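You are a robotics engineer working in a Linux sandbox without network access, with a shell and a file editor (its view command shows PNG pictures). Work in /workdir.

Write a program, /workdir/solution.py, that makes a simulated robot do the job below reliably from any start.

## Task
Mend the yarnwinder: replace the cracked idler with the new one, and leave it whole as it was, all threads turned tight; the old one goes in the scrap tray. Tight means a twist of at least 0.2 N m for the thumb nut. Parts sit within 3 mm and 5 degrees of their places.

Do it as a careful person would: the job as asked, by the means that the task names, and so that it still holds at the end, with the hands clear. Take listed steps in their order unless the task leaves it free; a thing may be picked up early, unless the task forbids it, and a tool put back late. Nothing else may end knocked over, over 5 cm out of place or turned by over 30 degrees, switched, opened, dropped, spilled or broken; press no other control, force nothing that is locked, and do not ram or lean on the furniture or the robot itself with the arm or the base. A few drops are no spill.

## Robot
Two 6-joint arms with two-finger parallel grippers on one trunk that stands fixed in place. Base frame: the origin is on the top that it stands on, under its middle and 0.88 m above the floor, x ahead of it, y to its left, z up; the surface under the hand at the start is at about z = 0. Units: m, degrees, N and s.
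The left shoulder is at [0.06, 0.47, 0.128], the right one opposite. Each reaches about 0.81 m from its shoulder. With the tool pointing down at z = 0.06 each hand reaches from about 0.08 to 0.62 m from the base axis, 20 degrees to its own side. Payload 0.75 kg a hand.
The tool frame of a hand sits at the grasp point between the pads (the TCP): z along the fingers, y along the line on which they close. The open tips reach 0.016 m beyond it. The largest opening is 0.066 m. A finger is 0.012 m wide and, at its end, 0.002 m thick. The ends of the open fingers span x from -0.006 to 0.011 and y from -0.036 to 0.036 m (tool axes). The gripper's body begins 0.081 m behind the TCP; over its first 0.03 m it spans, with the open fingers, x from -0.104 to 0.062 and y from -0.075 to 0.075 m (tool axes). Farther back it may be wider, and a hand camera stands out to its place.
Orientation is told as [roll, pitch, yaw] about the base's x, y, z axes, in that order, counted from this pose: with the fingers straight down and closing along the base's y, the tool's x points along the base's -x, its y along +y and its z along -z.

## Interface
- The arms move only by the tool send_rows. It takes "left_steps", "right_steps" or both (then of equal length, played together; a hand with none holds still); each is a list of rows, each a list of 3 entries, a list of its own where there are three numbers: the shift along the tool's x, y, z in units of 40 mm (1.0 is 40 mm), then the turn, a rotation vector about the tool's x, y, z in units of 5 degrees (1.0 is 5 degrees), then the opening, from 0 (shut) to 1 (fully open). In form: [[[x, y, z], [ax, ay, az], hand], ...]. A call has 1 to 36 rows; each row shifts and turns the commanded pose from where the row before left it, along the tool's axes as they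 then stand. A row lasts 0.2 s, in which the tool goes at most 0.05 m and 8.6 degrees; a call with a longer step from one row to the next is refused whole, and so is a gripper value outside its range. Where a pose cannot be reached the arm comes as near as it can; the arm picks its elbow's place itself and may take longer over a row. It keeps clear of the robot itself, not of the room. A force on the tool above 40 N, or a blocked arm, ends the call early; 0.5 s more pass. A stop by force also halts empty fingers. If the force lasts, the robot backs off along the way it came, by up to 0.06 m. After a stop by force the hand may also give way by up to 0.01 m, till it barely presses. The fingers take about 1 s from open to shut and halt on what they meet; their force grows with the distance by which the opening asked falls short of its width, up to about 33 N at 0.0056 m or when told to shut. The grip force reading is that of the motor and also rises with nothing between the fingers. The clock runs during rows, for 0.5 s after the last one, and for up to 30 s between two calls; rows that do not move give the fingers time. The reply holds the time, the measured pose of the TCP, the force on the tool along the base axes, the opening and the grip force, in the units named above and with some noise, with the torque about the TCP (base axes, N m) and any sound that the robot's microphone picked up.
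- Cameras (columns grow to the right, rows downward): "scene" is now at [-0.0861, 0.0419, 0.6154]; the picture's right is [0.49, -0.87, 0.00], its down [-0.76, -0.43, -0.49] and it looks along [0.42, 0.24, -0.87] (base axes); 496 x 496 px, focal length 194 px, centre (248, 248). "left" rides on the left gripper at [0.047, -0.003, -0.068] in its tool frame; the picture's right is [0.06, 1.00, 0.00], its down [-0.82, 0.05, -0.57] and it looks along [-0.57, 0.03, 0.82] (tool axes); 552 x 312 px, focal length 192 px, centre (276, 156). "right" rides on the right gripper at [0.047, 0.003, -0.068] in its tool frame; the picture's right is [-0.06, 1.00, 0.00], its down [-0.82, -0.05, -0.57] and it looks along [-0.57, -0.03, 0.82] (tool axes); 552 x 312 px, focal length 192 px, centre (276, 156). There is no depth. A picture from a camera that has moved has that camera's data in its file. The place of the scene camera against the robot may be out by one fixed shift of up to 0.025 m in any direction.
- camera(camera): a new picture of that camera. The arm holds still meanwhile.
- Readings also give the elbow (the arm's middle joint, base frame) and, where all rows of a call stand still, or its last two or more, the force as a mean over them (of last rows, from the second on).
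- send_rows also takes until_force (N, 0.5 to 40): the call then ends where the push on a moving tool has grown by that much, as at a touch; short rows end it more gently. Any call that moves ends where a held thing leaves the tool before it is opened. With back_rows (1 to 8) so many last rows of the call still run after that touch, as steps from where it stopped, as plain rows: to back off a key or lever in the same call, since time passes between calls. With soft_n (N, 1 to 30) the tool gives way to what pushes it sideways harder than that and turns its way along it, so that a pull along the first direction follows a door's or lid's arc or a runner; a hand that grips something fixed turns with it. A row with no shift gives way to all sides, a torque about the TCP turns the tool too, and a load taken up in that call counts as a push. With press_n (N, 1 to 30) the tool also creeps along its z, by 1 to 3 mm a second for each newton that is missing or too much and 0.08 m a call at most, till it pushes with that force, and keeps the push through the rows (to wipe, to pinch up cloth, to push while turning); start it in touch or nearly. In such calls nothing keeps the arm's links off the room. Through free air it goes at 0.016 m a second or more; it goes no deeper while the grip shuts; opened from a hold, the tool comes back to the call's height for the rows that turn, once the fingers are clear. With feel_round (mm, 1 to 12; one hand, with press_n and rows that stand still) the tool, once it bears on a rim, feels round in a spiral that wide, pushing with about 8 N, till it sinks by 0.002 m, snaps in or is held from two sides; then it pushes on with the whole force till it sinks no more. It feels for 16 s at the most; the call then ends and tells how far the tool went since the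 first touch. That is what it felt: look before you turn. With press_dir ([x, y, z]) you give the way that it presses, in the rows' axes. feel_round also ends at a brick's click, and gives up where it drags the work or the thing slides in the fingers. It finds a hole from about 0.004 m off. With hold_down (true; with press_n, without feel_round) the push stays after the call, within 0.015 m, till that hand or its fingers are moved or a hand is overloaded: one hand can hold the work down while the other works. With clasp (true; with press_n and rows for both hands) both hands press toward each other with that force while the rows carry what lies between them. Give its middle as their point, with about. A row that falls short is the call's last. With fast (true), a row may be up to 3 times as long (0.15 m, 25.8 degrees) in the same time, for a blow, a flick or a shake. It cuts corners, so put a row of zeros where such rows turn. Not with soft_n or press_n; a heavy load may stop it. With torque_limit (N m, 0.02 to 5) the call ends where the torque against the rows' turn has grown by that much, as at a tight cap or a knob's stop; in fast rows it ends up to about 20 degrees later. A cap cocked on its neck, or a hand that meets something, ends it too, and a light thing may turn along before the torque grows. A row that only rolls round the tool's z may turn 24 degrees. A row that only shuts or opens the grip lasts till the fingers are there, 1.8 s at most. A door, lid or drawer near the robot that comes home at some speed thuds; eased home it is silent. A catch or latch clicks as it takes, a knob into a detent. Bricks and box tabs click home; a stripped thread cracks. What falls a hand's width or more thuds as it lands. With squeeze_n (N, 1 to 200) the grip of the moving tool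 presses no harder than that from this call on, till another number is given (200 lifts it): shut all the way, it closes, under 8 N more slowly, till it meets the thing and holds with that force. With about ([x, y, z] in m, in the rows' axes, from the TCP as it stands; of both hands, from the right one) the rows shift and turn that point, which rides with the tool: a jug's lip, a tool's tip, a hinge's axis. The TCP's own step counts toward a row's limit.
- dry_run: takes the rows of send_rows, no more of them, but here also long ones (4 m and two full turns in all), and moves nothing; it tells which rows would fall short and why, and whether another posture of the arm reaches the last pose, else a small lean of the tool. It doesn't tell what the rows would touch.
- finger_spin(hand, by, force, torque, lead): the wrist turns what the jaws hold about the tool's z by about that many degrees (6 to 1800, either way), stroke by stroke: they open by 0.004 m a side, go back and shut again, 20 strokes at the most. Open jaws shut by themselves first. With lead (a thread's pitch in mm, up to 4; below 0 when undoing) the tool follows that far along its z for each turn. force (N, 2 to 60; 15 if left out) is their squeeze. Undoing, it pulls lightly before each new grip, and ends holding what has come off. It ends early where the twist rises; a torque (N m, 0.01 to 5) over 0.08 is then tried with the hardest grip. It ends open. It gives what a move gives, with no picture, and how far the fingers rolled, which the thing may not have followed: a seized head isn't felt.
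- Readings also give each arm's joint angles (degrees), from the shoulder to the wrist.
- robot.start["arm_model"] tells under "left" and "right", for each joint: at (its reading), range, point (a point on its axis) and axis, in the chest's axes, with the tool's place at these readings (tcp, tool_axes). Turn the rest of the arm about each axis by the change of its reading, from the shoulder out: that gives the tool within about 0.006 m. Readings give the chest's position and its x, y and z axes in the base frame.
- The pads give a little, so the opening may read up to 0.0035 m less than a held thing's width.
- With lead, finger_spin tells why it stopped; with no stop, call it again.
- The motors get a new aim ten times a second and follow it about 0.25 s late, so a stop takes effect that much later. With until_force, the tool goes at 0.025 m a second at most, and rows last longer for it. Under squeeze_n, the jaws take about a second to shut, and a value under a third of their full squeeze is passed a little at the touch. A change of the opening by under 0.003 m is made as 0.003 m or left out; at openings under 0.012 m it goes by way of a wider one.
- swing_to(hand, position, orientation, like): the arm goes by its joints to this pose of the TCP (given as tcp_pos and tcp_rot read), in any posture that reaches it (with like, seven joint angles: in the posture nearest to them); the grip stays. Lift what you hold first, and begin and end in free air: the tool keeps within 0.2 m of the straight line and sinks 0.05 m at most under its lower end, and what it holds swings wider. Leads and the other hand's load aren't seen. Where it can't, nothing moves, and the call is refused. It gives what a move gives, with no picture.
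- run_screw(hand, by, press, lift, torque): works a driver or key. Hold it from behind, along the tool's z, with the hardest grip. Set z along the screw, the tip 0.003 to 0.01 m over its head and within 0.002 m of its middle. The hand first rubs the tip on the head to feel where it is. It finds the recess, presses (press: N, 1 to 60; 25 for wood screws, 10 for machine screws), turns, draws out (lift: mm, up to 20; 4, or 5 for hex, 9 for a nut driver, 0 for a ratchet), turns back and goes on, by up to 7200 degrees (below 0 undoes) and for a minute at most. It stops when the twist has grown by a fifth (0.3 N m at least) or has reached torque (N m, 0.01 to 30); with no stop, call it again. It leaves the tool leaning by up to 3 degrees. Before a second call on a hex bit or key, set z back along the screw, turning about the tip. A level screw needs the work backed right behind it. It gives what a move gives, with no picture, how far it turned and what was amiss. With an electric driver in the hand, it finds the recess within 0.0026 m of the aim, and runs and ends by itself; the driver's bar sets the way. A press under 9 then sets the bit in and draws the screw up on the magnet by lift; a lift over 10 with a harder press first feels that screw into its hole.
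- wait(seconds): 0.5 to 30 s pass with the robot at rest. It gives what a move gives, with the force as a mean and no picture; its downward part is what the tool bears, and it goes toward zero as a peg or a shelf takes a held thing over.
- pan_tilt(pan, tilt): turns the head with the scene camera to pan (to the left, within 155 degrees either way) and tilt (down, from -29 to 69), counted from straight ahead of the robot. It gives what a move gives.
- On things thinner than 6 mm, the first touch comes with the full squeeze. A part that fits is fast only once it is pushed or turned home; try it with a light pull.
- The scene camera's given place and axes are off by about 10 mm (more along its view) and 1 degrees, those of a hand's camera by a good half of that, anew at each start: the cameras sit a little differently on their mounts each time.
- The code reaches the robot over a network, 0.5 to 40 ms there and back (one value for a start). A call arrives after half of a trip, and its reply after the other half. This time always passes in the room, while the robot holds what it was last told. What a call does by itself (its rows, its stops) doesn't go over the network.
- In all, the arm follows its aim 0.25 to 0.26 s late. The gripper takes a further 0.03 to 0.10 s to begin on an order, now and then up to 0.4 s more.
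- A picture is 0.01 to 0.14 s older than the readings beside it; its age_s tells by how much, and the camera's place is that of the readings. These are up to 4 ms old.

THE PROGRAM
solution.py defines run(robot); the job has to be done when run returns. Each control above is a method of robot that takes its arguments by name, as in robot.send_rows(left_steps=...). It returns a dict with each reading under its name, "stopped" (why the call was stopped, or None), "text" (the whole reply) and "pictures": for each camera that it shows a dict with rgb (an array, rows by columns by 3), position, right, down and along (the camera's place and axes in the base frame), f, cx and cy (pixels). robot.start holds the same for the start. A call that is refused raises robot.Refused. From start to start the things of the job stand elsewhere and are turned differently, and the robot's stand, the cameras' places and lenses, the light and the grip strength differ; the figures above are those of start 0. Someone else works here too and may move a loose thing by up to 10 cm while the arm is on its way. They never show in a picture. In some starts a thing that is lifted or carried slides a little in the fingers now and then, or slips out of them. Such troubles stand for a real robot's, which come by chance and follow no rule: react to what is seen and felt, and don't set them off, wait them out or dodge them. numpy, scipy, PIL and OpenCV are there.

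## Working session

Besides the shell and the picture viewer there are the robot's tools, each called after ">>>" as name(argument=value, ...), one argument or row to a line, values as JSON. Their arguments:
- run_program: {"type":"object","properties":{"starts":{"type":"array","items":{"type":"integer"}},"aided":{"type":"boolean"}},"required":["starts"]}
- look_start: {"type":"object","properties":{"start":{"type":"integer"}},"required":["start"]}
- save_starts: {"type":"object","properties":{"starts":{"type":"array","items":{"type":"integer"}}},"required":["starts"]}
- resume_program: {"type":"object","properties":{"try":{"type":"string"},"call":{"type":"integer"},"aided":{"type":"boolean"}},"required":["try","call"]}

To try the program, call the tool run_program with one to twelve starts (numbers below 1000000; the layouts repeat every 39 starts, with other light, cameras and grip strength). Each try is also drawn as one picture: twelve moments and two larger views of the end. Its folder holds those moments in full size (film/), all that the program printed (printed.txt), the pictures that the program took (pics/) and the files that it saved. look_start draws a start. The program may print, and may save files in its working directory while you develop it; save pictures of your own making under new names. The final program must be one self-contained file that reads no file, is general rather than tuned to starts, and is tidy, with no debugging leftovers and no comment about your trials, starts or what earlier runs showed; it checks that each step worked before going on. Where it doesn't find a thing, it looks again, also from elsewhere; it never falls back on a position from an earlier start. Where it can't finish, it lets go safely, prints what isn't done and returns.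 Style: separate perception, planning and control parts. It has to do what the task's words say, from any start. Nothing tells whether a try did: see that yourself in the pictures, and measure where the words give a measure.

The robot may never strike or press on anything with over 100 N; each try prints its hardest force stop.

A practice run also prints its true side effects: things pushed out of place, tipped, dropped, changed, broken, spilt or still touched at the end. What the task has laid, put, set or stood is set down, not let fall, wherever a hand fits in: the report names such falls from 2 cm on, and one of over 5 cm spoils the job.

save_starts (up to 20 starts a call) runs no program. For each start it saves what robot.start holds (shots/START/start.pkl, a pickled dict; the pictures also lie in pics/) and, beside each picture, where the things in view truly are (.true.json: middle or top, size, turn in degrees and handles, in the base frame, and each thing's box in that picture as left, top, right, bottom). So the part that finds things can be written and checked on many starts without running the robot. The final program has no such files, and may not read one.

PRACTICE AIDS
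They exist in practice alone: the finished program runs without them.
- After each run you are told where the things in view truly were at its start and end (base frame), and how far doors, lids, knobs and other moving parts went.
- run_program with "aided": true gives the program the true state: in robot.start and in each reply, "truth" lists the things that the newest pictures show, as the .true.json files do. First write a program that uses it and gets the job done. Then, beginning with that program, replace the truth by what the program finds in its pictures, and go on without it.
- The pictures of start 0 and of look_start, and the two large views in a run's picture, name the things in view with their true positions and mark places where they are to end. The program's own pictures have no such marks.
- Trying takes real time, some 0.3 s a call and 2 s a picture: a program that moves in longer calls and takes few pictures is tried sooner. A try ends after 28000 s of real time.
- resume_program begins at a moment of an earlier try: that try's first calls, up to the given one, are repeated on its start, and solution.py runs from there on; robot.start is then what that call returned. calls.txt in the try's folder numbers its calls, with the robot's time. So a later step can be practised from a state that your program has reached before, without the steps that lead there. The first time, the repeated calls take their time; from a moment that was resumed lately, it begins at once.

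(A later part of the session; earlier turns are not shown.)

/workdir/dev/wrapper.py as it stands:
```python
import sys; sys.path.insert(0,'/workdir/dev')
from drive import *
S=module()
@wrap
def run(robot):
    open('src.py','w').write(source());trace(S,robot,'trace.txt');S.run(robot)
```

```bash
cd /workdir; cat src/d_world.py src/e_lookout.py
```

```text
# ======================================================================================================
# Perception: where everything is
# ======================================================================================================

def spread(xy=0.0, z=0.0, tilt=0.0, yaw=0.0):
    """Standard deviations of a pose, from mm and degrees."""
    return np.array([xy, xy, z, *np.radians([tilt, tilt, yaw])])


class Thing:
    """A rigid part with its pose on a parent, or on the table where it has none."""

    def __init__(self, name, slot):
        self.name, self.slot, self.solids = name, slot, SHAPES.get(name, [])
        self.period, self.grip = PERIODS.get(name, 360), GRIPS.get(name)
        self.parent = self.local = None
        self.lean = 0                                   # of the hand, to take it
        self.edges_found = self.edges_sought = 0        # in the latest fit

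    @property
    def known(self):
        return self.local is not None and (self.parent is None or self.parent.known)

    @property
    def pose(self):
        return self.local if self.parent is None else self.parent.pose @ self.local

    def seen_from(self, other):
        return inverse(other.pose) @ self.pose

    def rides_on(self, other):
        return self is other or self.parent is not None and self.parent.rides_on(other)


def share(things):
    """What share of the things' edges the latest fit found."""
    return sum(thing.edges_found for thing in things) / max(12, sum(thing.edges_sought for thing in things))


class World:
    """A Kalman filter over the poses of the things and cameras and the errors of the arm's joints."""

    def __init__(self, chain, camera_mount, head_pose):
        names = ["hand", "camera", "head", *SHAPES]
        self.things = [Thing(name, slice(6 * k, 6 * k + 6)) for k, name in enumerate(names, 1)]
        (self.hand, self.camera, self.head, self.base, self.cover, self.crank, self.cone, self.nut,
         self.old, self.new, self.tray) = self.things
        self.chain, self.camera_mount, self.joints, self.width = chain, camera_mount, None, None
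        self.bias, self.sag = np.zeros(6), np.zeros(6)      # joint errors; sag adds to them under the works
        self.covariance = np.zeros((6 * len(names) + 6,) * 2)
        self.loosen(self.hand, np.radians([1.5, 1.5, 1.5, 3, 3, 3]))
        self.covariance[:6, :6] = np.diag(np.radians([0.05, 0.4, 0.4, 0.2, 0.4, 0.1]) ** 2)
        self.put(self.camera, self.hand, camera_mount, spread())
        self.put(self.head, None, head_pose, spread(14, 14, 1, 1))

    @property
    def held(self):
        return next((thing for thing in self.things if thing.parent is self.hand and thing is not self.camera), None)

    @property
    def laden(self):
        return self.held is self.cover

    @property
    def joint_error(self):
        return self.bias + self.laden * self.sag

    def arm_moved(self, joints, width):
        if self.joints is not None:
            moved = np.abs(joints - self.joints)
            self.loosen(self.hand, np.radians(0.15) * np.sqrt(moved + 0.5 * moved[1:5].max()))
        if width != self.width:
            self.hand.solids = finger_shape(width)
        for idler in (self.old, self.new):
            factor = min(1, (width + 1) / 54) if idler is self.held else 1
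            idler.solids = [Squashed(solid, factor) for solid in SHAPES[idler.name]]
        self.joints, self.width = joints, width
        self.hand.local = self.chain.pose(joints + self.joint_error)

    def put(self, thing, parent, local, deviations):
        """Starts the estimate of a thing afresh."""
        thing.parent, thing.local = parent, local
        self.covariance[thing.slot] = self.covariance[:, thing.slot] = 0
        self.loosen(thing, deviations)

    def attach(self, thing, parent, deviations):
        self.put(thing, parent, thing.seen_from(parent), deviations)

    def loosen(self, thing, deviations):
        self.covariance[thing.slot, thing.slot] += np.diag(np.square(deviations))

    def parts(self, thing):
        return [other for other in self.things if other.rides_on(thing)]

    def save(self):
        places = [(thing.parent, thing.local) for thing in self.things]
        return places, self.bias.copy(), self.sag.copy(), self.covariance.copy()

    def restore(self, saved):
        places, self.bias, self.sag, self.covariance = saved
        for thing, place in zip(self.things, places):
            thing.parent, thing.local = place

    @contextlib.contextmanager
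    def supposing(self, thing, parent, local):
        saved = self.save()
        self.put(thing, parent, local, spread())
        yield
        self.restore(saved)

    def twists(self, thing):
        """How the thing moves with each of the filter's numbers."""
        twists = np.zeros((6, len(self.covariance)))
        while thing not in (None, self.hand):
            rot, pos = thing.pose[:3, :3], thing.pose[:3, 3]
            twists[:, thing.slot] = np.block([[rot, np.cross(pos, rot.T).T], [np.zeros((3, 3)), rot]])
            thing = thing.parent
        if thing is self.hand:
            twists[:, thing.slot] = self.chain.forward(self.joints + self.joint_error)[1]
            twists[:, :6] = self.laden * twists[:, thing.slot]
        return twists

    def shift(self, step):
        self.sag += step[:6]
        self.bias += step[self.hand.slot]
        self.hand.local = self.chain.pose(self.joints + self.joint_error)
        for thing in self.things[1:]:
            if thing.known:
                thing.local = nudged(thing.local, step[thing.slot])

    def scene(self, camera):
        """The known things, and their (pose, solids) in the camera's frame."""
        things = [thing for thing in self.things if thing.known and thing.solids]
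        return things, [(thing.seen_from(camera), thing.solids) for thing in things]

    def depths(self, picture):
        """For each pixel the depth of the nearest known thing, and whether that is the hand or its load."""
        things, bodies = self.scene(picture.camera)
        columns, rows = [np.arange(1, end, 3) for end in picture.size]
        depth, _, index = cast(bodies, picture.rays(grid(columns, rows)))
        own = np.array([thing.rides_on(self.hand) for thing in things] + [False])[index]
        depth, own = [cv2.resize(part.reshape(len(rows), -1).astype(np.float32), tuple(picture.size.tolist()),
                                 interpolation=cv2.INTER_NEAREST) for part in (depth, own)]
        return cv2.erode(depth, np.ones((7, 7))), cv2.dilate(own, np.ones((7, 7))) > 0

    def fit(self, picture, sought, reaches=(12, 8, 5, 3, 2, 2)):
        """Corrects the estimates by the edges of the sought things."""
        gain = prior = self.covariance
        total = np.zeros(len(prior))
        for thing in sought:
            thing.edges_found = thing.edges_sought = 0
        for most in reaches:
            things, bodies = self.scene(picture.camera)
            index, points, normals, paints, rough = visible_edges(picture, bodies, [things.index(t) for t in sought])
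            if not len(index):
                break
            eye = picture.camera.pose
            slope = np.c_[normals, -(normals * points[:, :2]).sum(1) / points[:, 2]] * picture.focal / points[:, 2:]
            slope = slope @ eye[:3, :3].T
            wrenches, jacobian = np.c_[slope, np.cross(carried(eye, points), slope)], np.zeros((len(index), len(prior)))
            for thing in sought:
                own = index == things.index(thing)
                jacobian[own] = wrenches[own] @ (self.twists(thing) - self.twists(picture.camera))
            reach = rough + np.minimum(most, 2 + 3 * np.sqrt(np.maximum((jacobian @ prior * jacobian).sum(1), 0)))
            offsets, sureness = picture.find_edges(picture.pixels(points), normals, paints, reach)
            step = np.zeros(len(prior))
            for turn in range(4):
                scale = np.hypot(max(0.6, most / (3 + turn)), 2 * rough)
                weights = sureness / (1 + rough ** 2) / (1 + ((offsets - jacobian @ step) / scale) ** 2) ** 2
                information = jacobian.T @ (jacobian * weights[:, None])
                gain = np.linalg.solve(np.eye(len(prior)) + prior @ information, prior)
                step = gain @ (jacobian.T @ (weights * offsets) + information @ total) - total
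            self.shift(step)
            total += step
            found = (sureness > 0.2) & (np.abs(offsets - jacobian @ step) < 0.8 + rough)
            for thing in sought:
                own = index == things.index(thing)
                thing.edges_found, thing.edges_sought = found[own].sum(), own.sum()
        self.covariance = (gain + gain.T) / 2

    def appearance(self, picture, thing, pose=None):
        """Points of the thing, its riders and the table around it, as the camera should see them, with their paints.

        Given a pose, the thing is taken to stand there, and nothing else to hide it.
        """
        eye = picture.camera.pose
        things, bodies = self.scene(picture.camera)
        if pose is not None:
            things = [other for other in things if other.rides_on(thing)]
            bodies = [(inverse(eye) @ pose @ other.seen_from(thing), other.solids) for other in things]
        own = np.array([other.rides_on(thing) for other in things] + [False])
        corners = picture.pixels(np.vstack([carried(place, solid.corners) for (place, solids), mine in zip(bodies, own)
                                            for solid in solids if mine]))
        margin = picture.size / 2 * (pose is not None)
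        low, high = np.clip([corners.min(0), corners.max(0)], -margin, picture.size + margin)
        step = max(np.sqrt(np.prod(high - low)) / 26, 0.5)
        columns, rows = [np.arange(start - 3 * step, end + 3 * step, step) for start, end in zip(low, high)]
        rays = picture.rays(grid(columns, rows))
        depth, paints, index = cast(bodies, rays)
        rays = rays @ eye[:3, :3].T
        around = cv2.dilate(own[index].reshape(len(rows), -1).astype(np.uint8), np.ones((5, 5))).ravel() > 0
        around &= (index < 0) & (rays[:, 2] < 0) & (pose is None or pose[2, 3] == 0)
        keep = (own[index] | around) & (paints != PAINT["any"])
        depth = np.where(index < 0, -eye[2, 3] / np.minimum(rays[:, 2], -1e-6), depth)
        return eye[:3, 3] + (rays * depth[:, None])[keep], paints[keep]

    def agreement(self, picture, thing):
        """How well the colours agree, from 0 to 1, with the thing's being where it is thought to be."""
        points, paints = self.appearance(picture, thing)
        inside = picture.shows(picture.pixels(carried(inverse(picture.camera.pose), points)))
        return picture.match(points[None, inside], paints[inside])[0] if inside.sum() > 20 else 0.0

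    def scan(self, picture, thing, centre, reach, step, yaws):
        """The best (score, pose) for the thing within reach of centre, at any of these yaws."""
        shifts = grid(*[np.arange(-reach, reach + 1e-6, step)] * 2)
        shifts, best = np.c_[shifts, np.zeros(len(shifts))], (0.0, flat(*centre))
        for yaw in yaws:
            points, paints = self.appearance(picture, thing, flat(*centre, yaw=yaw))
            if len(points) > 20:
                scores = picture.match(points + shifts[:, None], paints)
                if scores.max() > best[0]:
                    best = scores.max(), flat(*(centre + shifts[scores.argmax()]), yaw=yaw)
        return best

    def search(self, picture, thing, centres, yaws, z=0):
        """The likeliest poses for a thing that stands at height z, within 60 mm of any of the centres."""
        rough = [self.scan(picture, thing, (x, y, z), 60, 4 if len(yaws) == 1 else 7.5, yaws) for x, y in centres]
        rough.sort(key=lambda found: -found[0])
        turns = [0] if len(yaws) == 1 else np.arange(-9, 10, 3)
        fine = [self.scan(picture, thing, pose[:3, 3], 9, 1.5, yaw_of(pose) + np.array(turns)) for _, pose in rough[:4]]
        return [pose for _, pose in sorted(fine, key=lambda found: -found[0])]


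def plan_view(solids, origin, size, sign):
    """A raster of the solids' tops (sign 1) or undersides (sign -1); infinite where there is none."""
    image = np.full(size[::-1], -np.inf, np.float32)
    for corners in sorted(solids, key=lambda corners: (sign * corners[:, 2]).max()):
        outline = cv2.convexHull(((corners[:, :2] - origin) / Table.STEP).round().astype(np.int32))
        cv2.fillConvexPoly(image, outline, float((sign * corners[:, 2]).max()))
    return sign * image


class Table:
    """A map of how high unknown things on the table can be, from the space that the pictures show to be empty."""

    STEP, ORIGIN, SIZE = 5, np.array([-100, -300]), np.array([160, 210])
    LEVELS = (240, 200, 160, 130, 100, 80, 60, 45, 30, 15, 0)
    MAST_RADIUS = 28        # the robot's own, at the origin

    def __init__(self):
        self.cells = self.ORIGIN + self.STEP * grid(*map(np.arange, self.SIZE))
        self.heights = np.full(len(self.cells), float(self.LEVELS[0]))

    def note(self, picture, world):
        depths = world.depths(picture)[0]
        clear = np.where(bare(picture.shades), np.inf, np.where(np.isinf(depths), 0, depths + 25))
        clear[np.isnan(picture.shades[..., 0])] = 0
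        for z in self.LEVELS:
            points = carried(inverse(picture.camera.pose), np.c_[self.cells, np.full(len(self.cells), z)])
            pixels = picture.pixels(points)
            seen = np.flatnonzero(picture.shows(pixels) & (points[:, 2] > 20))
            columns, rows = pixels[seen].round().astype(int).T
            empty = seen[points[seen, 2] < clear[rows, columns]]
            self.heights[empty] = np.minimum(self.heights[empty], z)
        self.heights[np.isfinite(self.known(world)).ravel()] = 0

    def known(self, world, without=None):
        """The tops of the known things that are not in the hand."""
        solids = [carried(thing.pose, solid.corners) for thing in world.things if thing.known
                  and not thing.rides_on(world.hand) and not thing.rides_on(without) for solid in thing.solids]
        return plan_view(solids, self.ORIGIN, self.SIZE, 1)

    def height(self, world, place, without):
        """The top of the known things at a place."""
        return self.known(world, without).ravel()[self.around(place, self.STEP)].max(initial=0)

    def around(self, place, radius):
        return np.linalg.norm(self.cells - place[:2, 3], axis=1) < radius

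    def block(self, place, radius, height):
        """Notes that something unseen stands at a place."""
        near = self.around(place, radius)
        self.heights[near] = np.maximum(self.heights[near], height)

    def image(self, world, without=None):
        heights = np.where(np.linalg.norm(self.cells, axis=1) < self.MAST_RADIUS, self.LEVELS[0], self.heights)
        heights = heights.reshape(self.SIZE[::-1]).astype(np.float32)
        return np.maximum(cv2.morphologyEx(heights, cv2.MORPH_OPEN, np.ones((3, 3))), self.known(world, without))


class Lookout:
    """Takes the pictures and keeps the world true to them."""

    TILES = grid(np.arange(120, 481, 120), np.arange(-60, 541, 120))
    STANDING, LEANING = spread(8, 0.1, 0.05, 5), spread(8, 8, 15, 5)        # of a thing just found

    def __init__(self, robot, world):
        self.robot, self.world, self.table = robot, world, Table()

    def begin(self):
        """Makes a first guess at each thing by the scene camera."""
        world = self.world
        world.put(world.cover, world.base, flat(), spread(0.3, 0.1, 0.1, 0.3))
        world.put(world.crank, world.cover, flat(DRIVE_X), spread(0.4, 0.2, 0.5, 10))
        world.put(world.cone, world.cover, flat(SPINDLE_X), spread(0.4, 0.2, 0.5))
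        world.put(world.nut, world.base, flat(z=COVER_TOP), spread(0.1, 0.2))
        world.put(world.old, world.base, flat(z=IDLER_SEAT), spread(0.1))
        picture = Picture(self.robot.start["pictures"]["scene"], world.head)
        for thing in (world.base, world.tray, world.new):
            world.put(thing, None, flat(), self.STANDING)
            thing.local = world.search(picture, thing, self.TILES, np.arange(0, thing.period, 15))[0]

    def map_from_head(self):
        """Adds the scene camera's first picture to the map, once the winder's true place tells that camera's error."""
        world = self.world
        picture = Picture(self.robot.start["pictures"]["scene"], world.head)
        true = world.base.pose
        seen = world.search(picture, world.base, true[None, :2, 3], yaw_of(true) + np.array([-4, 4]))[0]
        world.head.local = flat(*(true - seen)[:2, 3]) @ world.head.local
        saved = world.save()
        world.fit(picture, world.parts(world.base) + [world.tray, world.new], (4, 3, 2, 2))
        self.table.note(picture, world)
        world.restore(saved)

    def picture(self):
        """A new picture from the hand, in which a held thing is measured at once."""
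        world = self.world
        picture = Picture(self.robot.camera(camera="left")["pictures"]["left"], world.camera)
        if world.held:
            self.measure_load(picture)
        picture.shades[world.depths(picture)[1]] = np.nan
        return picture

    def measure_load(self, picture):
        world, held = self.world, self.world.held
        for slack, reaches in ((0.4, (6, 4, 3, 2, 2)), (6, (30, 22, 16, 12, 8, 5, 3, 2, 2))):
            saved = world.save()
            world.loosen(held, spread(slack, slack, slack, slack * (held.period > 1)))
            world.fit(picture, world.parts(held), reaches)
            if share([held]) > 0.6:
                return
            world.restore(saved)

    def confirm(self, picture, thing, slack, least=0.55):
        """Corrects the estimate of a thing, if the picture shows it about where it is thought to be."""
        world, saved = self.world, self.world.save()
        world.loosen(thing, spread(slack, yaw=slack / 2 * (thing.period > 1)))
        world.fit(picture, world.parts(thing) + [world.hand] * (world.held is None))
        if share(world.parts(thing)) > least and world.agreement(picture, thing) > 0.33:
            self.table.note(picture, world)
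            return True
        world.restore(saved)
        return False

    def winder_stayed(self, picture):
        """Whether the winder has stayed put, as far as the lifted thing leaves enough of it in view."""
        base = self.world.base
        return self.confirm(picture, base, 0.5) or share(self.world.parts(base)) > 0.55 or base.edges_sought < 40

    def find_fingers(self, picture):
        """Measures the hand camera's place by the fingers, trying from ever farther off its given place."""
        world = self.world
        for offset in sorted(itertools.product((0, -7, 7), (0, -7, 7), (0, -12, 12)), key=np.linalg.norm):
            world.put(world.camera, world.hand, world.camera_mount @ flat(*offset), spread(4.5, 7, 0.5, 0.5))
            world.fit(picture, [world.hand], (25, 16, 12, 8, 5, 3, 2, 2))
            if share([world.hand]) > 0.68:
                return True
        return False

    def find_crank(self):
        """Measures how the crank is turned."""
        world, picture, scores = self.world, self.picture(), {}
        for yaw in range(-180, 180, 10):
            world.crank.local = flat(DRIVE_X, yaw=yaw)
            scores[yaw] = world.agreement(picture, world.crank)
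        world.put(world.crank, world.cover, flat(DRIVE_X, yaw=max(scores, key=scores.get)), spread(0.4, 0.5, 0.5, 8))
        if not self.confirm(picture, world.base, 0.5) or share([world.crank]) < 0.5:
            raise Upset("the crank is not seen")

    def find(self, thing, anywhere):
        """Looks for a thing where it was, and then at each other likely place."""
        world, picture = self.world, self.picture()
        if thing is world.hand:
            return self.find_fingers(picture)
        if self.confirm(picture, thing, 5):
            return True
        for guess in self.guesses(picture, thing, anywhere):
            saved = world.save()
            world.put(thing, *guess)
            if self.confirm(picture, thing, 0, 0.76 if thing.name in SEATS else 0.55):
                return True
            world.restore(saved)
        return False

    def guesses(self, picture, thing, anywhere):
        """Where a thing may have got to: nearby, on the stud, on or against other things, or, if so told, anywhere."""
        world, yaws = self.world, np.arange(0, thing.period, 15)
        near = thing.pose[:2, 3] + grid((-55, 55), (-55, 55))
        if len(yaws) > 1:
            near_yaws = yaw_of(thing.pose) + np.array([-15, 0, 15])
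            yield None, world.search(picture, thing, near, near_yaws)[0], self.STANDING
        poses = world.search(picture, thing, np.vstack([near] + [self.TILES] * anywhere), yaws)[:2]
        yield from ((None, pose, self.STANDING) for pose in poses)
        if thing.name in SEATS:
            taken = [SEATS.get(other.name) for other in world.things if other.parent is world.base]
            if SEATS[thing.name] not in taken:
                yield world.base, flat(z=SEATS[thing.name]), spread(0.3, 3, 0.3)
            for floor, z, xs in ((world.cover, COVER_TOP, (-50, 40)), (world.base, BASE_TOP, (-50, 70)),
                                 (world.tray, TRAY_FLOOR, (0,))):
                centres = carried(floor.pose, [(x, 0, z) for x in xs])
                poses += world.search(picture, thing, centres[:, :2], yaws, centres[0, 2])[:1]
                if self.table.height(world, poses[-1], thing) > centres[0, 2] - 3:
                    yield None, poses[-1], self.STANDING
            yield from ((None, pose, self.LEANING) for pose in poses)
```

```bash
cd /workdir; cat dev/drive.py; cp dev/wrapper.py solution.py; cat src/c_pictures.py
```

```text
"""dev harness: builds sol.py from src/, records calls, replays logs"""
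import sys,glob,pickle,os,numpy as np
np.set_printoptions(precision=2,suppress=True,linewidth=200)
def source(): return ''.join(open(f).read() for f in sorted(glob.glob('/workdir/src/*.py')))
def module():
    import types
    m=types.ModuleType('sol');sys.modules['sol']=m;src=source();path=f'/tmp/sol_{os.getpid()}.py';open(path,'w').write(src);exec(compile(src,path,'exec'),m.__dict__);m.tilt_of=lambda p:np.degrees(np.arccos(np.clip(p[2,2],-1,1)));return m
class Rec:
    def __init__(s,robot): s.r=robot; s.start=robot.start; s.Refused=robot.Refused; s.log=[('start',{},robot.start)]
    def __getattr__(s,n):
        f=getattr(s.r,n)
        def g(**kw):
            r=f(**kw); s.log.append((n,kw,r)); return r
        return g
    def save(s):
        for k in range(0,len(s.log),120): pickle.dump(s.log[k:k+120],open('log.pkl' if k==0 else f'log_{k:04d}.pkl','wb'))
def wrap(main):
    def run(robot):
        robot=Rec(robot)
        try: main(robot)
        finally: robot.save()
    return run
def logof(run): return sum([pickle.load(open(f,'rb')) for f in sorted(glob.glob(sorted(glob.glob(f'/workdir/runs/{run}*'))[0]+'/log*.pkl'))],[])
def truth(r): return {t['name']:t for t in r.get('truth') or [] if 'centre' in t}
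def overlay(S,w,pic,scale=2):
    import cv2
    im=cv2.resize(np.clip(255*pic.light**(1/2.2),0,255).astype(np.uint8)[:,:,::-1],None,fx=scale,fy=scale,interpolation=cv2.INTER_CUBIC)
    things,bodies=w.scene(pic.camera);idx,P,n,pa,_=S.visible_edges(pic,bodies,range(len(things)));uv=pic.pixels(P)
    off,wt=pic.find_edges(uv,n,pa,np.full(len(uv),2.5))
    for u,o,k,nn in zip(uv,off,wt,n):
        a=((u+.5)*scale).astype(int);cv2.circle(im,(int(a[0]),int(a[1])),1,(255,0,255) if k<=.2 else (0,255,255) if abs(o)<.6 else (0,0,255),-1)
    return np.ascontiguousarray(im[::-1,::-1]) if pic.camera is w.camera else im
def sheet(ims,cols,out='/workdir/v/a.png'):
    import cv2
    h=max(i.shape[0] for i in ims);wd=max(i.shape[1] for i in ims);ims=[cv2.copyMakeBorder(i,0,h-i.shape[0],0,wd-i.shape[1],0) for i in ims]
    while len(ims)%cols: ims.append(ims[0]*0)
    cv2.imwrite(out,np.vstack([np.hstack(ims[r:r+cols]) for r in range(0,len(ims),cols)]))
def assemble(S,w,W):
    w.put(w.base,None,W,S.spread(30,0.1,0.05,10));w.put(w.cover,w.base,np.eye(4),S.spread(.3,.1,.1,.3))
    w.put(w.crank,w.cover,S.flat(S.DRIVE_X),S.spread(.4,.2,.5,2));w.put(w.cone,w.cover,S.flat(S.SPINDLE_X),S.spread(.4,.2,.5))
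    w.put(w.nut,w.base,S.flat(z=55),S.spread(.1,.2));w.put(w.old,w.base,S.flat(z=27),S.spread(.1))
def tpose(S,t,dx=0): return S.flat(*np.array(t['centre'][:2])*1000,0,t['yaw'])@S.flat(dx)

# ---- tracing of the job, checkpoints, replay
import time,io,copy
def tsum(robot):
    t={}
    for n,a,r in robot.log[-3:]: t.update(truth(r))
    return ' '.join(f"{k.split()[0][:3]}{k.split()[-1][:3]}{(1000*np.array(x['centre'])).round().astype(int).tolist()}y{x['yaw']:.0f}t{x['tilt']}".replace(', ',',') for k,x in t.items() if k in('yarnwinder base','new idler','wheel cover','thumb nut','winder crank','winding cone','cracked idler','scrap tray'))
def fumble(S,robot,P,rng,chance):
    """practice only: opens the fingers in mid-carry, to exercise the recovery"""
    send=S.Arm.send;st=dict(held=None,left=None,done=set(),step=None)
    ps=S.Job.persist
    def persist(self,step): st['step']=step.__name__;return ps(self,step)
    S.Job.persist=persist
    def h(self,aims,openings=None):
        t=self.world.held
        if t is not st['held']:
            st['held']=t;st['left']=None
            if t and st['step'] not in st['done'] and rng.random()<chance.get(st['step'],0):
                st['left']=int(rng.integers(3,8) if t.name=='cover' else rng.integers(3,10) if rng.random()<.55 else rng.integers(10,28))
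            if t: st['done'].add(st['step'])
        if st['left'] is None or openings: return send(self,aims,openings)
        if len(aims)<=st['left']: st['left']-=len(aims);return send(self,aims)
        n=st['left'];st['left']=None;aims=list(aims[:n+2]);o=min(1,(t.grip.width+12)/66)
        send(self,aims+[aims[-1]]*2,[0]*n+[o]*(len(aims)-n+2));where=t.pose[:3,3].round(),t.seen_from(self.world.base)[:3,3].round()
        try: send(self,[aims[-1]]*5,[0]*5)
        finally: P('FUMBLE',t.name,*where,tsum(robot))
    S.Arm.send=h
def trace(S,robot,out):
    """logs estimates (and truth, if aided) to a file"""
    f=open(out,'w',buffering=1);T0=time.time()
    def P(*a): print(f'[{len(robot.log)-1}]',*a,file=f)
    def hook(cls,name,after):
        g=getattr(cls,name)
        def h(self,*a,**k):
            r=g(self,*a,**k);after(self,r,*a,**k);return r
        setattr(cls,name,h)
    v=lambda T:np.r_[T[:3,3],S.yaw_of(T),S.tilt_of(T)].round(1)
    cf=S.Lookout.confirm
    def confirm(self,pic,thing,slack,*least):
        w=self.world;b=thing.seen_from(w.hand);ag=[];A=w.agreement
        w.agreement=lambda *a:(ag.append(A(*a)),ag[-1])[1]
        try: r=cf(self,pic,thing,slack,*least)
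        finally: del w.agreement
        d=S.step_between(b,thing.seen_from(w.hand));tcp=S.inverse(thing.pose)@w.hand.pose@S.FINGERS_DOWN
        P('  look',thing.name,'OK' if r else 'NO',' '.join(f'{t.name[:3]}{t.edges_found}/{t.edges_sought}' for t in w.parts(thing)+[w.hand]),'ag',np.round(ag,2),'d',(d*[1,1,1,57,57,57]).round(1)[[0,1,2,5]],'tcp',v(tcp),
          *([f'nut {w.nut.local[2,3]:.2f}'] if w.nut.parent is thing else []),*([f'crank {S.yaw_of(w.crank.local):.1f}'] if w.crank.rides_on(thing) else []))
        if S.KEEP is not None: S.KEEP.append((len(robot.log)-1,overlay(S,w,pic,1.4)))
        return r
    S.Lookout.confirm=confirm;S.KEEP=None
    def ml(self,r,pic):
        w=self.world;t=w.held;P('  load',t.name,' '.join(f'{t.name[:3]}{t.edges_found}/{t.edges_sought}' for t in w.parts(t)),v(S.FINGERS_DOWN@t.local),'w',round(w.width,1))
    hook(S.Lookout,'measure_load',ml)
    def fo(self,r,poses,free=True):
        if not free:
            w=self.world;P('  push miss',self.miss(poses[-1])[:3].round(1),'held z',round(w.held.pose[2,3],1) if w.held else '')
    hook(S.Arm,'follow',fo)
    hook(S.Arm,'settle',lambda self,r,goal,within=.7:P('  settle',(self.miss(goal)*[1,1,1,57,57,57]).round(1),'droop',np.degrees(self.droop).round(1)))
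    hook(S.Arm,'roll',lambda self,r,c,angles,o=None:len(angles) in (3,8) and P('  roll',angles[-1],'twist',self.twist,'lag',np.degrees(self.lag[5]).round(2),'w',round(self.width,1)))
    hook(S.Planner,'route',lambda self,r,goal:P('  route to',v(goal@S.FINGERS_DOWN),'z',*[round(p[2,3]) for p in sum(r,[])[::6]],'rows',*map(len,r)))
    hook(S.Hands,'face',lambda self,r,t:t.period==1 and t.parent is None and P('  face',t.name,*np.round(self.planner.approach(t)),'at',t.pose[:3,3].round()))
    ps=S.Job.persist
    def persist(self,step):
        P('STEP',step.__name__,'clock',robot.log[-1][2].get('clock'),'real',round(time.time()-T0),tsum(robot))
        ck=dict(world=self.world,table=self.lookout.table,arm={k:x for k,x in self.arm.__dict__.items() if k not in('robot',)},job={k:x for k,x in self.__dict__.items() if k not in('robot','world','arm','lookout','planner')})
        pickle.dump(ck,open(f'ck_{step.__name__}_{len(robot.log)-1}.pkl','wb'))
        return ps(self,step)
    S.Job.persist=persist
    S.print=lambda *a:(P('PRINT',*a,tsum(robot)),print(f'[{len(robot.log)-1}]',*a))
    return P
def restore(S,robot,path):
    ck=pickle.load(open(path,'rb'));j=S.Job.__new__(S.Job);j.__dict__.update(ck['job']);j.robot=robot;j.world=ck['world']
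    j.arm=S.Arm.__new__(S.Arm);j.arm.__dict__.update(ck['arm']);j.arm.robot=robot
    j.lookout=S.Lookout(robot,j.world);j.lookout.table=ck['table'];j.planner=S.Planner(j.world,j.lookout.table);return j
class Replay:
    class End(BaseException): pass
    class Refused(Exception): pass
    def __init__(s,log): s.all=log;s.start=log[0][2];s.k=0
    def __getattr__(s,n):
        def g(**kw):
            s.k+=1
            if s.k>=len(s.all) or s.all[s.k][0]!=n: raise s.End(f'replay ends at {s.k} ({n})')
            return s.all[s.k][2]
        return g
# ======================================================================================================
# Perception: pictures
# ======================================================================================================

GAMMA = 2.2


def shade(rgb):
    """Two hue numbers and a brightness, each in units of its usual scatter on one paint."""
    log = np.log(np.asarray(rgb, np.float32) + 25)
    return np.stack([(log[..., 0] - log[..., 1]) / 0.17, (log[..., 2] - log[..., 1]) / 0.09, log.mean(-1) / 0.35], -1)


SHADES = shade(list(PAINTS.values()))
SCATTERS = np.array([SCATTER.get(name, (1, 1, 1)) for name in PAINTS])


def misfit(shades, paints):
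    return (((shades - SHADES[paints]) / SCATTERS[paints]) ** 2).sum(-1) / 2


def bare(shades):
    """Where the shades are those of the table top."""
    return (np.abs(shades - SHADES[PAINT["table"]]) < (1.6, 2.2, 1.5)).all(-1)


class Picture:
    """A picture, with its colours balanced on the table top."""

    def __init__(self, shot, camera):
        self.camera, self.focal = camera, shot["f"]
        self.centre = np.array([shot["cx"], shot["cy"]]) - 0.5
        rgb = shot["rgb"].astype(np.float32)
        self.size = np.array(rgb.shape[1::-1])
        table = bare(shade(rgb))
        if table.mean() > 0.02:
            rgb *= (PAINTS["table"] / np.median(rgb[table], axis=0)).astype(np.float32)
        self.light, self.shades = (rgb / 255) ** GAMMA, shade(rgb)      # shades are NaN where the hand hides the view

    def pixels(self, points):
        return self.focal * points[..., :2] / np.maximum(points[..., 2:], 1) + self.centre

    def rays(self, pixels):
        return np.c_[(pixels - self.centre) / self.focal, np.ones(len(pixels))]

    def shows(self, pixels, border=0):
        return ((pixels >= border) & (pixels <= self.size - 1 - border)).all(-1)

    def shades_at(self, pixels):
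        columns, rows = np.moveaxis(np.clip(pixels.round().astype(int), 0, self.size - 1), -1, 0)
        return self.shades[rows, columns]

    def match(self, points, paints):
        """Scores each row of points by how well the picture has their paints; rare paints count for more."""
        if len(paints) > 300:
            points, paints = points[:, ::2], paints[::2]
        pixels = self.pixels(carried(inverse(self.camera.pose), points))
        scores = np.exp(-misfit(self.shades_at(pixels), paints))
        weights = 1 / np.sqrt(np.bincount(paints)[paints])
        return np.where(self.shows(pixels) & ~np.isnan(scores), scores, 0.2) @ weights / weights.sum()

    def find_edges(self, pixels, normals, paints, reach):
        """Seeks along each normal the border between the two paints: how far off it is, and how sure."""
        steps = np.arange(-np.ceil(reach.max()) - 3, np.ceil(reach.max()) + 3.1, 0.5)
        lines, across = pixels[:, None] + steps[:, None] * normals[:, None], normals[:, None, ::-1] * (1, -1)
        profile = sum(cv2.remap(self.light, (lines + k * across).astype(np.float32), None, cv2.INTER_LINEAR,
                                borderMode=cv2.BORDER_REPLICATE) for k in (-1, 0, 1)) / 3
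        near, far, steps = profile[:, 1:-9], profile[:, 9:-1], steps[5:-5]
        change = np.linalg.norm(far - near, axis=-1, keepdims=True) + 1e-6
        slopes = profile[:, 4:] - profile[:, :-4]
        before, here, after = [(slopes[:, k:k + len(steps)] * (far - near) / change).sum(-1) for k in (2, 3, 4)]

        near, far = 255 * near ** (1 / GAMMA), 255 * far ** (1 / GAMMA)
        contrast = np.maximum(np.linalg.norm(far - near, axis=-1) * here / change[..., 0], 0)
        near, far = shade(near), shade(far)
        match = 1 / (1 + misfit(near, paints[:, :1])) / (1 + misfit(far, paints[:, 1:]))
        expected = (SHADES[paints[:, 1]] - SHADES[paints[:, 0]])[:, None]
        sense = ((far - near) * expected).sum(-1) / (
            np.linalg.norm(far - near, axis=-1) * np.linalg.norm(expected, axis=-1) + 1e-9)
        score = contrast / (contrast + 15) * match * sense * np.exp(-0.5 * (steps / reach[:, None]) ** 2)
        score *= (here >= before) & (here > after) & (sense > 0.3) & (np.abs(steps) <= reach[:, None] + 0.5)

        best = np.arange(len(pixels)), score.argmax(1)
        offset = steps[best[1]] + 0.25 * (before - after)[best] / np.minimum((before + after - 2 * here)[best], -1e-6)
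        weight = (score[best] > 0.04) * np.minimum(1, 4 * match[best]) / (1 + (20 / (contrast[best] + 1e-6)) ** 2)
        return np.where(weight > 0, offset, 0), weight


def cast(bodies, rays):
    """Depth, paint and body index (-1: none) where each ray first meets the (pose, solids) bodies."""
    depth, paint, index = np.full(len(rays), np.inf), np.full(len(rays), PAINT["table"]), np.full(len(rays), -1)
    directions = rays / np.linalg.norm(rays, axis=1, keepdims=True)
    for number, (pose, solids) in enumerate(bodies):
        eye = inverse(pose)[:3, 3]
        for solid in solids:
            middle = solid.corners.mean(0)
            radius, middle = np.linalg.norm(solid.corners - middle, axis=1).max(), carried(pose, middle)
            near = np.flatnonzero(middle @ middle - (directions @ middle) ** 2 < radius ** 2)
            if len(near):
                hits, paints = solid.hit(eye, rays[near] @ pose[:3, :3])
                first = hits < depth[near]
                depth[near[first]], paint[near[first]], index[near[first]] = hits[first], paints[first], number
    return depth, paint, index


def visible_edges(picture, bodies, sought):
    """Edge points of the sought bodies that show clearly: body index, point, normal, paint on either side,
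    and the roughness in pixels."""
    index, samples = [], []
    for number in sought:
        pose, solids = bodies[number]
        spacing = np.clip(np.linalg.norm(pose[:3, 3]) / 60, 1.5, 5)
        for solid in solids:
            local = solid.edges(inverse(pose)[:3, 3], spacing)
            samples.append(np.c_[carried(pose, local[:, :3]), local[:, 3:] @ pose[:3, :3].T,
                                 np.full(len(local), solid.rough)])
            index += [number] * len(local)
    samples = np.vstack(samples)
    inside = (samples[:, 2] > 15) & picture.shows(picture.pixels(samples[:, :3]), 4)
    index, points, tangents = np.array(index)[inside], samples[inside, :3], samples[inside, 3:6]
    rough = samples[inside, 6] * picture.focal / points[:, 2]
    normals = (tangents[:, :2] * points[:, 2:] - points[:, :2] * tangents[:, 2:])[:, ::-1] * (-1, 1)
    normals /= np.linalg.norm(normals, axis=1, keepdims=True) + 1e-12
    probes = np.vstack([picture.pixels(points) + side * normals for side in (0, -0.7, 0.7, -2.5, 2.5)])
    depth, paint, _ = [part.reshape(5, -1) for part in cast(bodies, picture.rays(probes))]
    clear = (depth[0] > points[:, 2] - 2) & (paint[1] != paint[2]) & (paint[1:3] == paint[3:5]).all(0)
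    clear &= (paint[1:3] != PAINT["any"]).all(0)
    return index[clear], points[clear], normals[clear], paint[1:3].T[clear], rough[clear]
```

>>> run_program(
  starts=[374,207,111],
  aided=true,
)

```text
start 374: the program ran to its end; ended at 884 s after 527 calls; force stops 0; side effects: none; picture: runs/048_start374/film.png
truly, at the start (base frame, m): yarnwinder base middle [0.165, 0.068, 0.059], turned -80.0 degrees; new idler middle [0.23, 0.27, 0.008], turned -74.0 degrees; wheel cover middle [0.162, 0.084, 0.051], turned -80.0 degrees; thumb nut middle [0.163, 0.078, 0.062], turned -80.0 degrees; winder crank middle [0.15, 0.155, 0.087], turned -80.0 degrees; winding cone middle [0.172, 0.033, 0.099], turned -80.0 degrees; scrap tray top [0.354, 0.28, 0.004], turned 9.0 degrees; bag sealer plug middle [0.393, -0.62, 0.085], turned -90.0 degrees; kitchen scale middle [0.3, -0.42, 0.009], turned -90.0 degrees; kitchen scale tare button middle [0.214, -0.475, 0.019], slid to -0.0 (shut 0.0, open 0.002); stapler arm middle [0.25, 0.449, 0.041], turned to -0.0 degrees (shut 0.0, open 9.0); scrap tray middle [0.354, 0.28, 0.014], turned 9.0 degrees; stapler middle [0.25, 0.45, 0.016], turned -90.0 degrees; paste pot middle [0.51, 0.35, 0.015], turned -90.0 degrees; weaving frame base middle [0.559, -0.498, 0.053], turned -98.0 degrees; mount board card middle [0.45, 0.47, 0.002], turned -90.0 degrees
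truly, at the end (base frame, m): yarnwinder base middle [0.165, 0.069, 0.059], turned -80.0 degrees; wheel cover middle [0.163, 0.085, 0.05], turned -80.0 degrees; thumb nut middle [0.163, 0.079, 0.062], turned 156.0 degrees; winder crank middle [0.15, 0.157, 0.087], turned -80.0 degrees; winding cone middle [0.171, 0.033, 0.099], turned -72.0 degrees; cracked idler middle [0.354, 0.279, 0.012], turned -171.0 degrees; scrap tray top [0.355, 0.279, 0.004], turned 9.0 degrees; bag sealer plug middle [0.393, -0.62, 0.085], turned -90.0 degrees; scrap tray middle [0.355, 0.279, 0.014], turned 9.0 degrees; kitchen scale middle [0.3, -0.42, 0.009], turned -90.0 degrees; kitchen scale tare button middle [0.214, -0.475, 0.019], slid to -0.0 (shut 0.0, open 0.002); stapler arm middle [0.25, 0.449, 0.041], turned to -0.0 degrees (shut 0.0, open 9.0); stapler middle [0.25, 0.45, 0.016], turned -90.0 degrees; yarnwinder leaflet middle [0.53, 0.095, 0.133], turned -90.0 degrees; weaving frame base middle [0.559, -0.498, 0.053], turned -98.0 degrees; rolled tape measure middle [0.39, -0.2, 0.009], turned 90.0 degrees
truly, parts that move: kitchen scale tare button slides from 0 (shut) to 2 (open) mm: -0 at the start, -0 to -0 on the way, -0 at the end; stapler arm turns from 0 (shut) to 9 (open) degrees: -0 at the start, -0 to -0 on the way, -0 at the end
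[330] Beginning anew, because the nut is not where it was.
[495] The nut is tight at a reading of 0.54 N m.
[526] The yarnwinder is mended.

start 207: the program ran to its end; ended at 920 s after 537 calls; force stops 0; side effects: none; picture: runs/048_start207/film.png
truly, at the start (base frame, m): yarnwinder base middle [0.171, 0.091, 0.059], turned -111.0 degrees; new idler middle [0.243, 0.298, 0.008], turned -80.0 degrees; wheel cover middle [0.177, 0.106, 0.051], turned -111.0 degrees; thumb nut middle [0.174, 0.101, 0.062], turned -111.0 degrees; winder crank middle [0.203, 0.173, 0.087], turned -111.0 degrees; winding cone middle [0.158, 0.057, 0.099], turned -111.0 degrees; scrap tray top [0.351, 0.269, 0.004], turned -166.0 degrees; bag sealer plug middle [0.393, -0.57, 0.085], turned -90.0 degrees; stapler arm middle [0.25, 0.499, 0.041], turned to -0.0 degrees (shut 0.0, open 9.0); stapler middle [0.25, 0.5, 0.016], turned -90.0 degrees; mount board card middle [0.45, 0.52, 0.002], turned -90.0 degrees; kitchen scale tare button middle [0.214, -0.425, 0.019], slid to -0.0 (shut 0.0, open 0.002); kitchen scale middle [0.3, -0.37, 0.009], turned -90.0 degrees; paste pot middle [0.51, 0.4, 0.015], turned -90.0 degrees; scrap tray middle [0.351, 0.269, 0.014], turned -166.0 degrees; ink pad middle [0.3, 0.71, 0.008], turned -90.0 degrees
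truly, at the end (base frame, m): yarnwinder base middle [0.171, 0.091, 0.059], turned -111.0 degrees; wheel cover middle [0.177, 0.105, 0.05], turned -111.0 degrees; thumb nut middle [0.175, 0.101, 0.062], turned 82.0 degrees; winder crank middle [0.202, 0.173, 0.087], turned -110.0 degrees; winding cone middle [0.157, 0.057, 0.099], turned -112.0 degrees; cracked idler middle [0.352, 0.269, 0.012], turned -76.0 degrees; scrap tray top [0.352, 0.268, 0.004], turned -166.0 degrees; scrap tray middle [0.352, 0.268, 0.014], turned -166.0 degrees; bag sealer plug middle [0.393, -0.57, 0.085], turned -90.0 degrees; kitchen scale tare button middle [0.214, -0.425, 0.019], slid to -0.0 (shut 0.0, open 0.002); kitchen scale middle [0.3, -0.37, 0.009], turned -90.0 degrees; yarnwinder leaflet middle [0.53, 0.145, 0.133], turned -90.0 degrees; stapler arm middle [0.25, 0.499, 0.041], turned to -0.0 degrees (shut 0.0, open 9.0); stapler middle [0.25, 0.5, 0.016], turned -90.0 degrees; weaving frame base middle [0.539, -0.429, 0.053], turned -88.0 degrees; bag sealer cord middle [0.256, -0.704, 0.007]
truly, parts that move: stapler arm turns from 0 (shut) to 9 (open) degrees: -0 at the start, -0 to -0 on the way, -0 at the end; kitchen scale tare button slides from 0 (shut) to 2 (open) mm: -0 at the start, -0 to -0 on the way, -0 at the end
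[502] The nut is tight at a reading of 0.51 N m.
[536] The yarnwinder is mended.

start 111: the program ran to its end; ended at 857 s after 498 calls; force stops 0; side effects: none; picture: runs/048_start111/film.png
truly, at the start (base frame, m): yarnwinder base middle [0.227, 0.139, 0.059], turned -111.0 degrees; new idler middle [0.152, 0.367, 0.008], turned -80.0 degrees; wheel cover middle [0.233, 0.154, 0.051], turned -111.0 degrees; thumb nut middle [0.231, 0.149, 0.062], turned -111.0 degrees; winder crank middle [0.259, 0.222, 0.087], turned -111.0 degrees; winding cone middle [0.214, 0.105, 0.099], turned -111.0 degrees; scrap tray top [0.304, 0.362, 0.004], turned -175.0 degrees; bag sealer plug middle [0.343, -0.52, 0.085], turned -90.0 degrees; scrap tray middle [0.304, 0.362, 0.014], turned -175.0 degrees; yarnwinder leaflet middle [0.48, 0.195, 0.133], turned -90.0 degrees; kitchen scale tare button middle [0.164, -0.375, 0.019], slid to -0.0 (shut 0.0, open 0.002); kitchen scale middle [0.25, -0.32, 0.009], turned -90.0 degrees; weaving frame base middle [0.494, -0.385, 0.053], turned -94.0 degrees; bag sealer cord middle [0.206, -0.654, 0.007]; stapler arm middle [0.2, 0.549, 0.041], turned to -0.0 degrees (shut 0.0, open 9.0); paste pot middle [0.46, 0.45, 0.015], turned -90.0 degrees
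truly, at the end (base frame, m): yarnwinder base middle [0.227, 0.139, 0.059], turned -111.0 degrees; wheel cover middle [0.233, 0.154, 0.05], turned -111.0 degrees; thumb nut middle [0.231, 0.149, 0.062], turned 100.0 degrees; winder crank middle [0.26, 0.222, 0.087], turned -112.0 degrees; winding cone middle [0.214, 0.105, 0.099], turned -112.0 degrees; cracked idler middle [0.306, 0.361, 0.012], turned -71.0 degrees; scrap tray top [0.306, 0.361, 0.004], turned -175.0 degrees; scrap tray middle [0.306, 0.361, 0.014], turned -175.0 degrees; bag sealer plug middle [0.343, -0.52, 0.085], turned -90.0 degrees; yarnwinder leaflet middle [0.484, 0.195, 0.133], turned -91.0 degrees; kitchen scale tare button middle [0.164, -0.375, 0.019], slid to -0.0 (shut 0.0, open 0.002); kitchen scale middle [0.25, -0.32, 0.009], turned -90.0 degrees; stapler arm middle [0.2, 0.549, 0.041], turned to -0.0 degrees (shut 0.0, open 9.0); stapler middle [0.2, 0.55, 0.016], turned -90.0 degrees; weaving frame base middle [0.494, -0.385, 0.053], turned -94.0 degrees; bag sealer cord middle [0.206, -0.654, 0.007]
truly, parts that move: kitchen scale tare button slides from 0 (shut) to 2 (open) mm: -0 at the start, -0 to -0 on the way, -0 at the end; stapler arm turns from 0 (shut) to 9 (open) degrees: -0 at the start, -0 to -0 on the way, -0 at the end
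[462] The nut is tight at a reading of 0.51 N m.
[497] The yarnwinder is mended.
```

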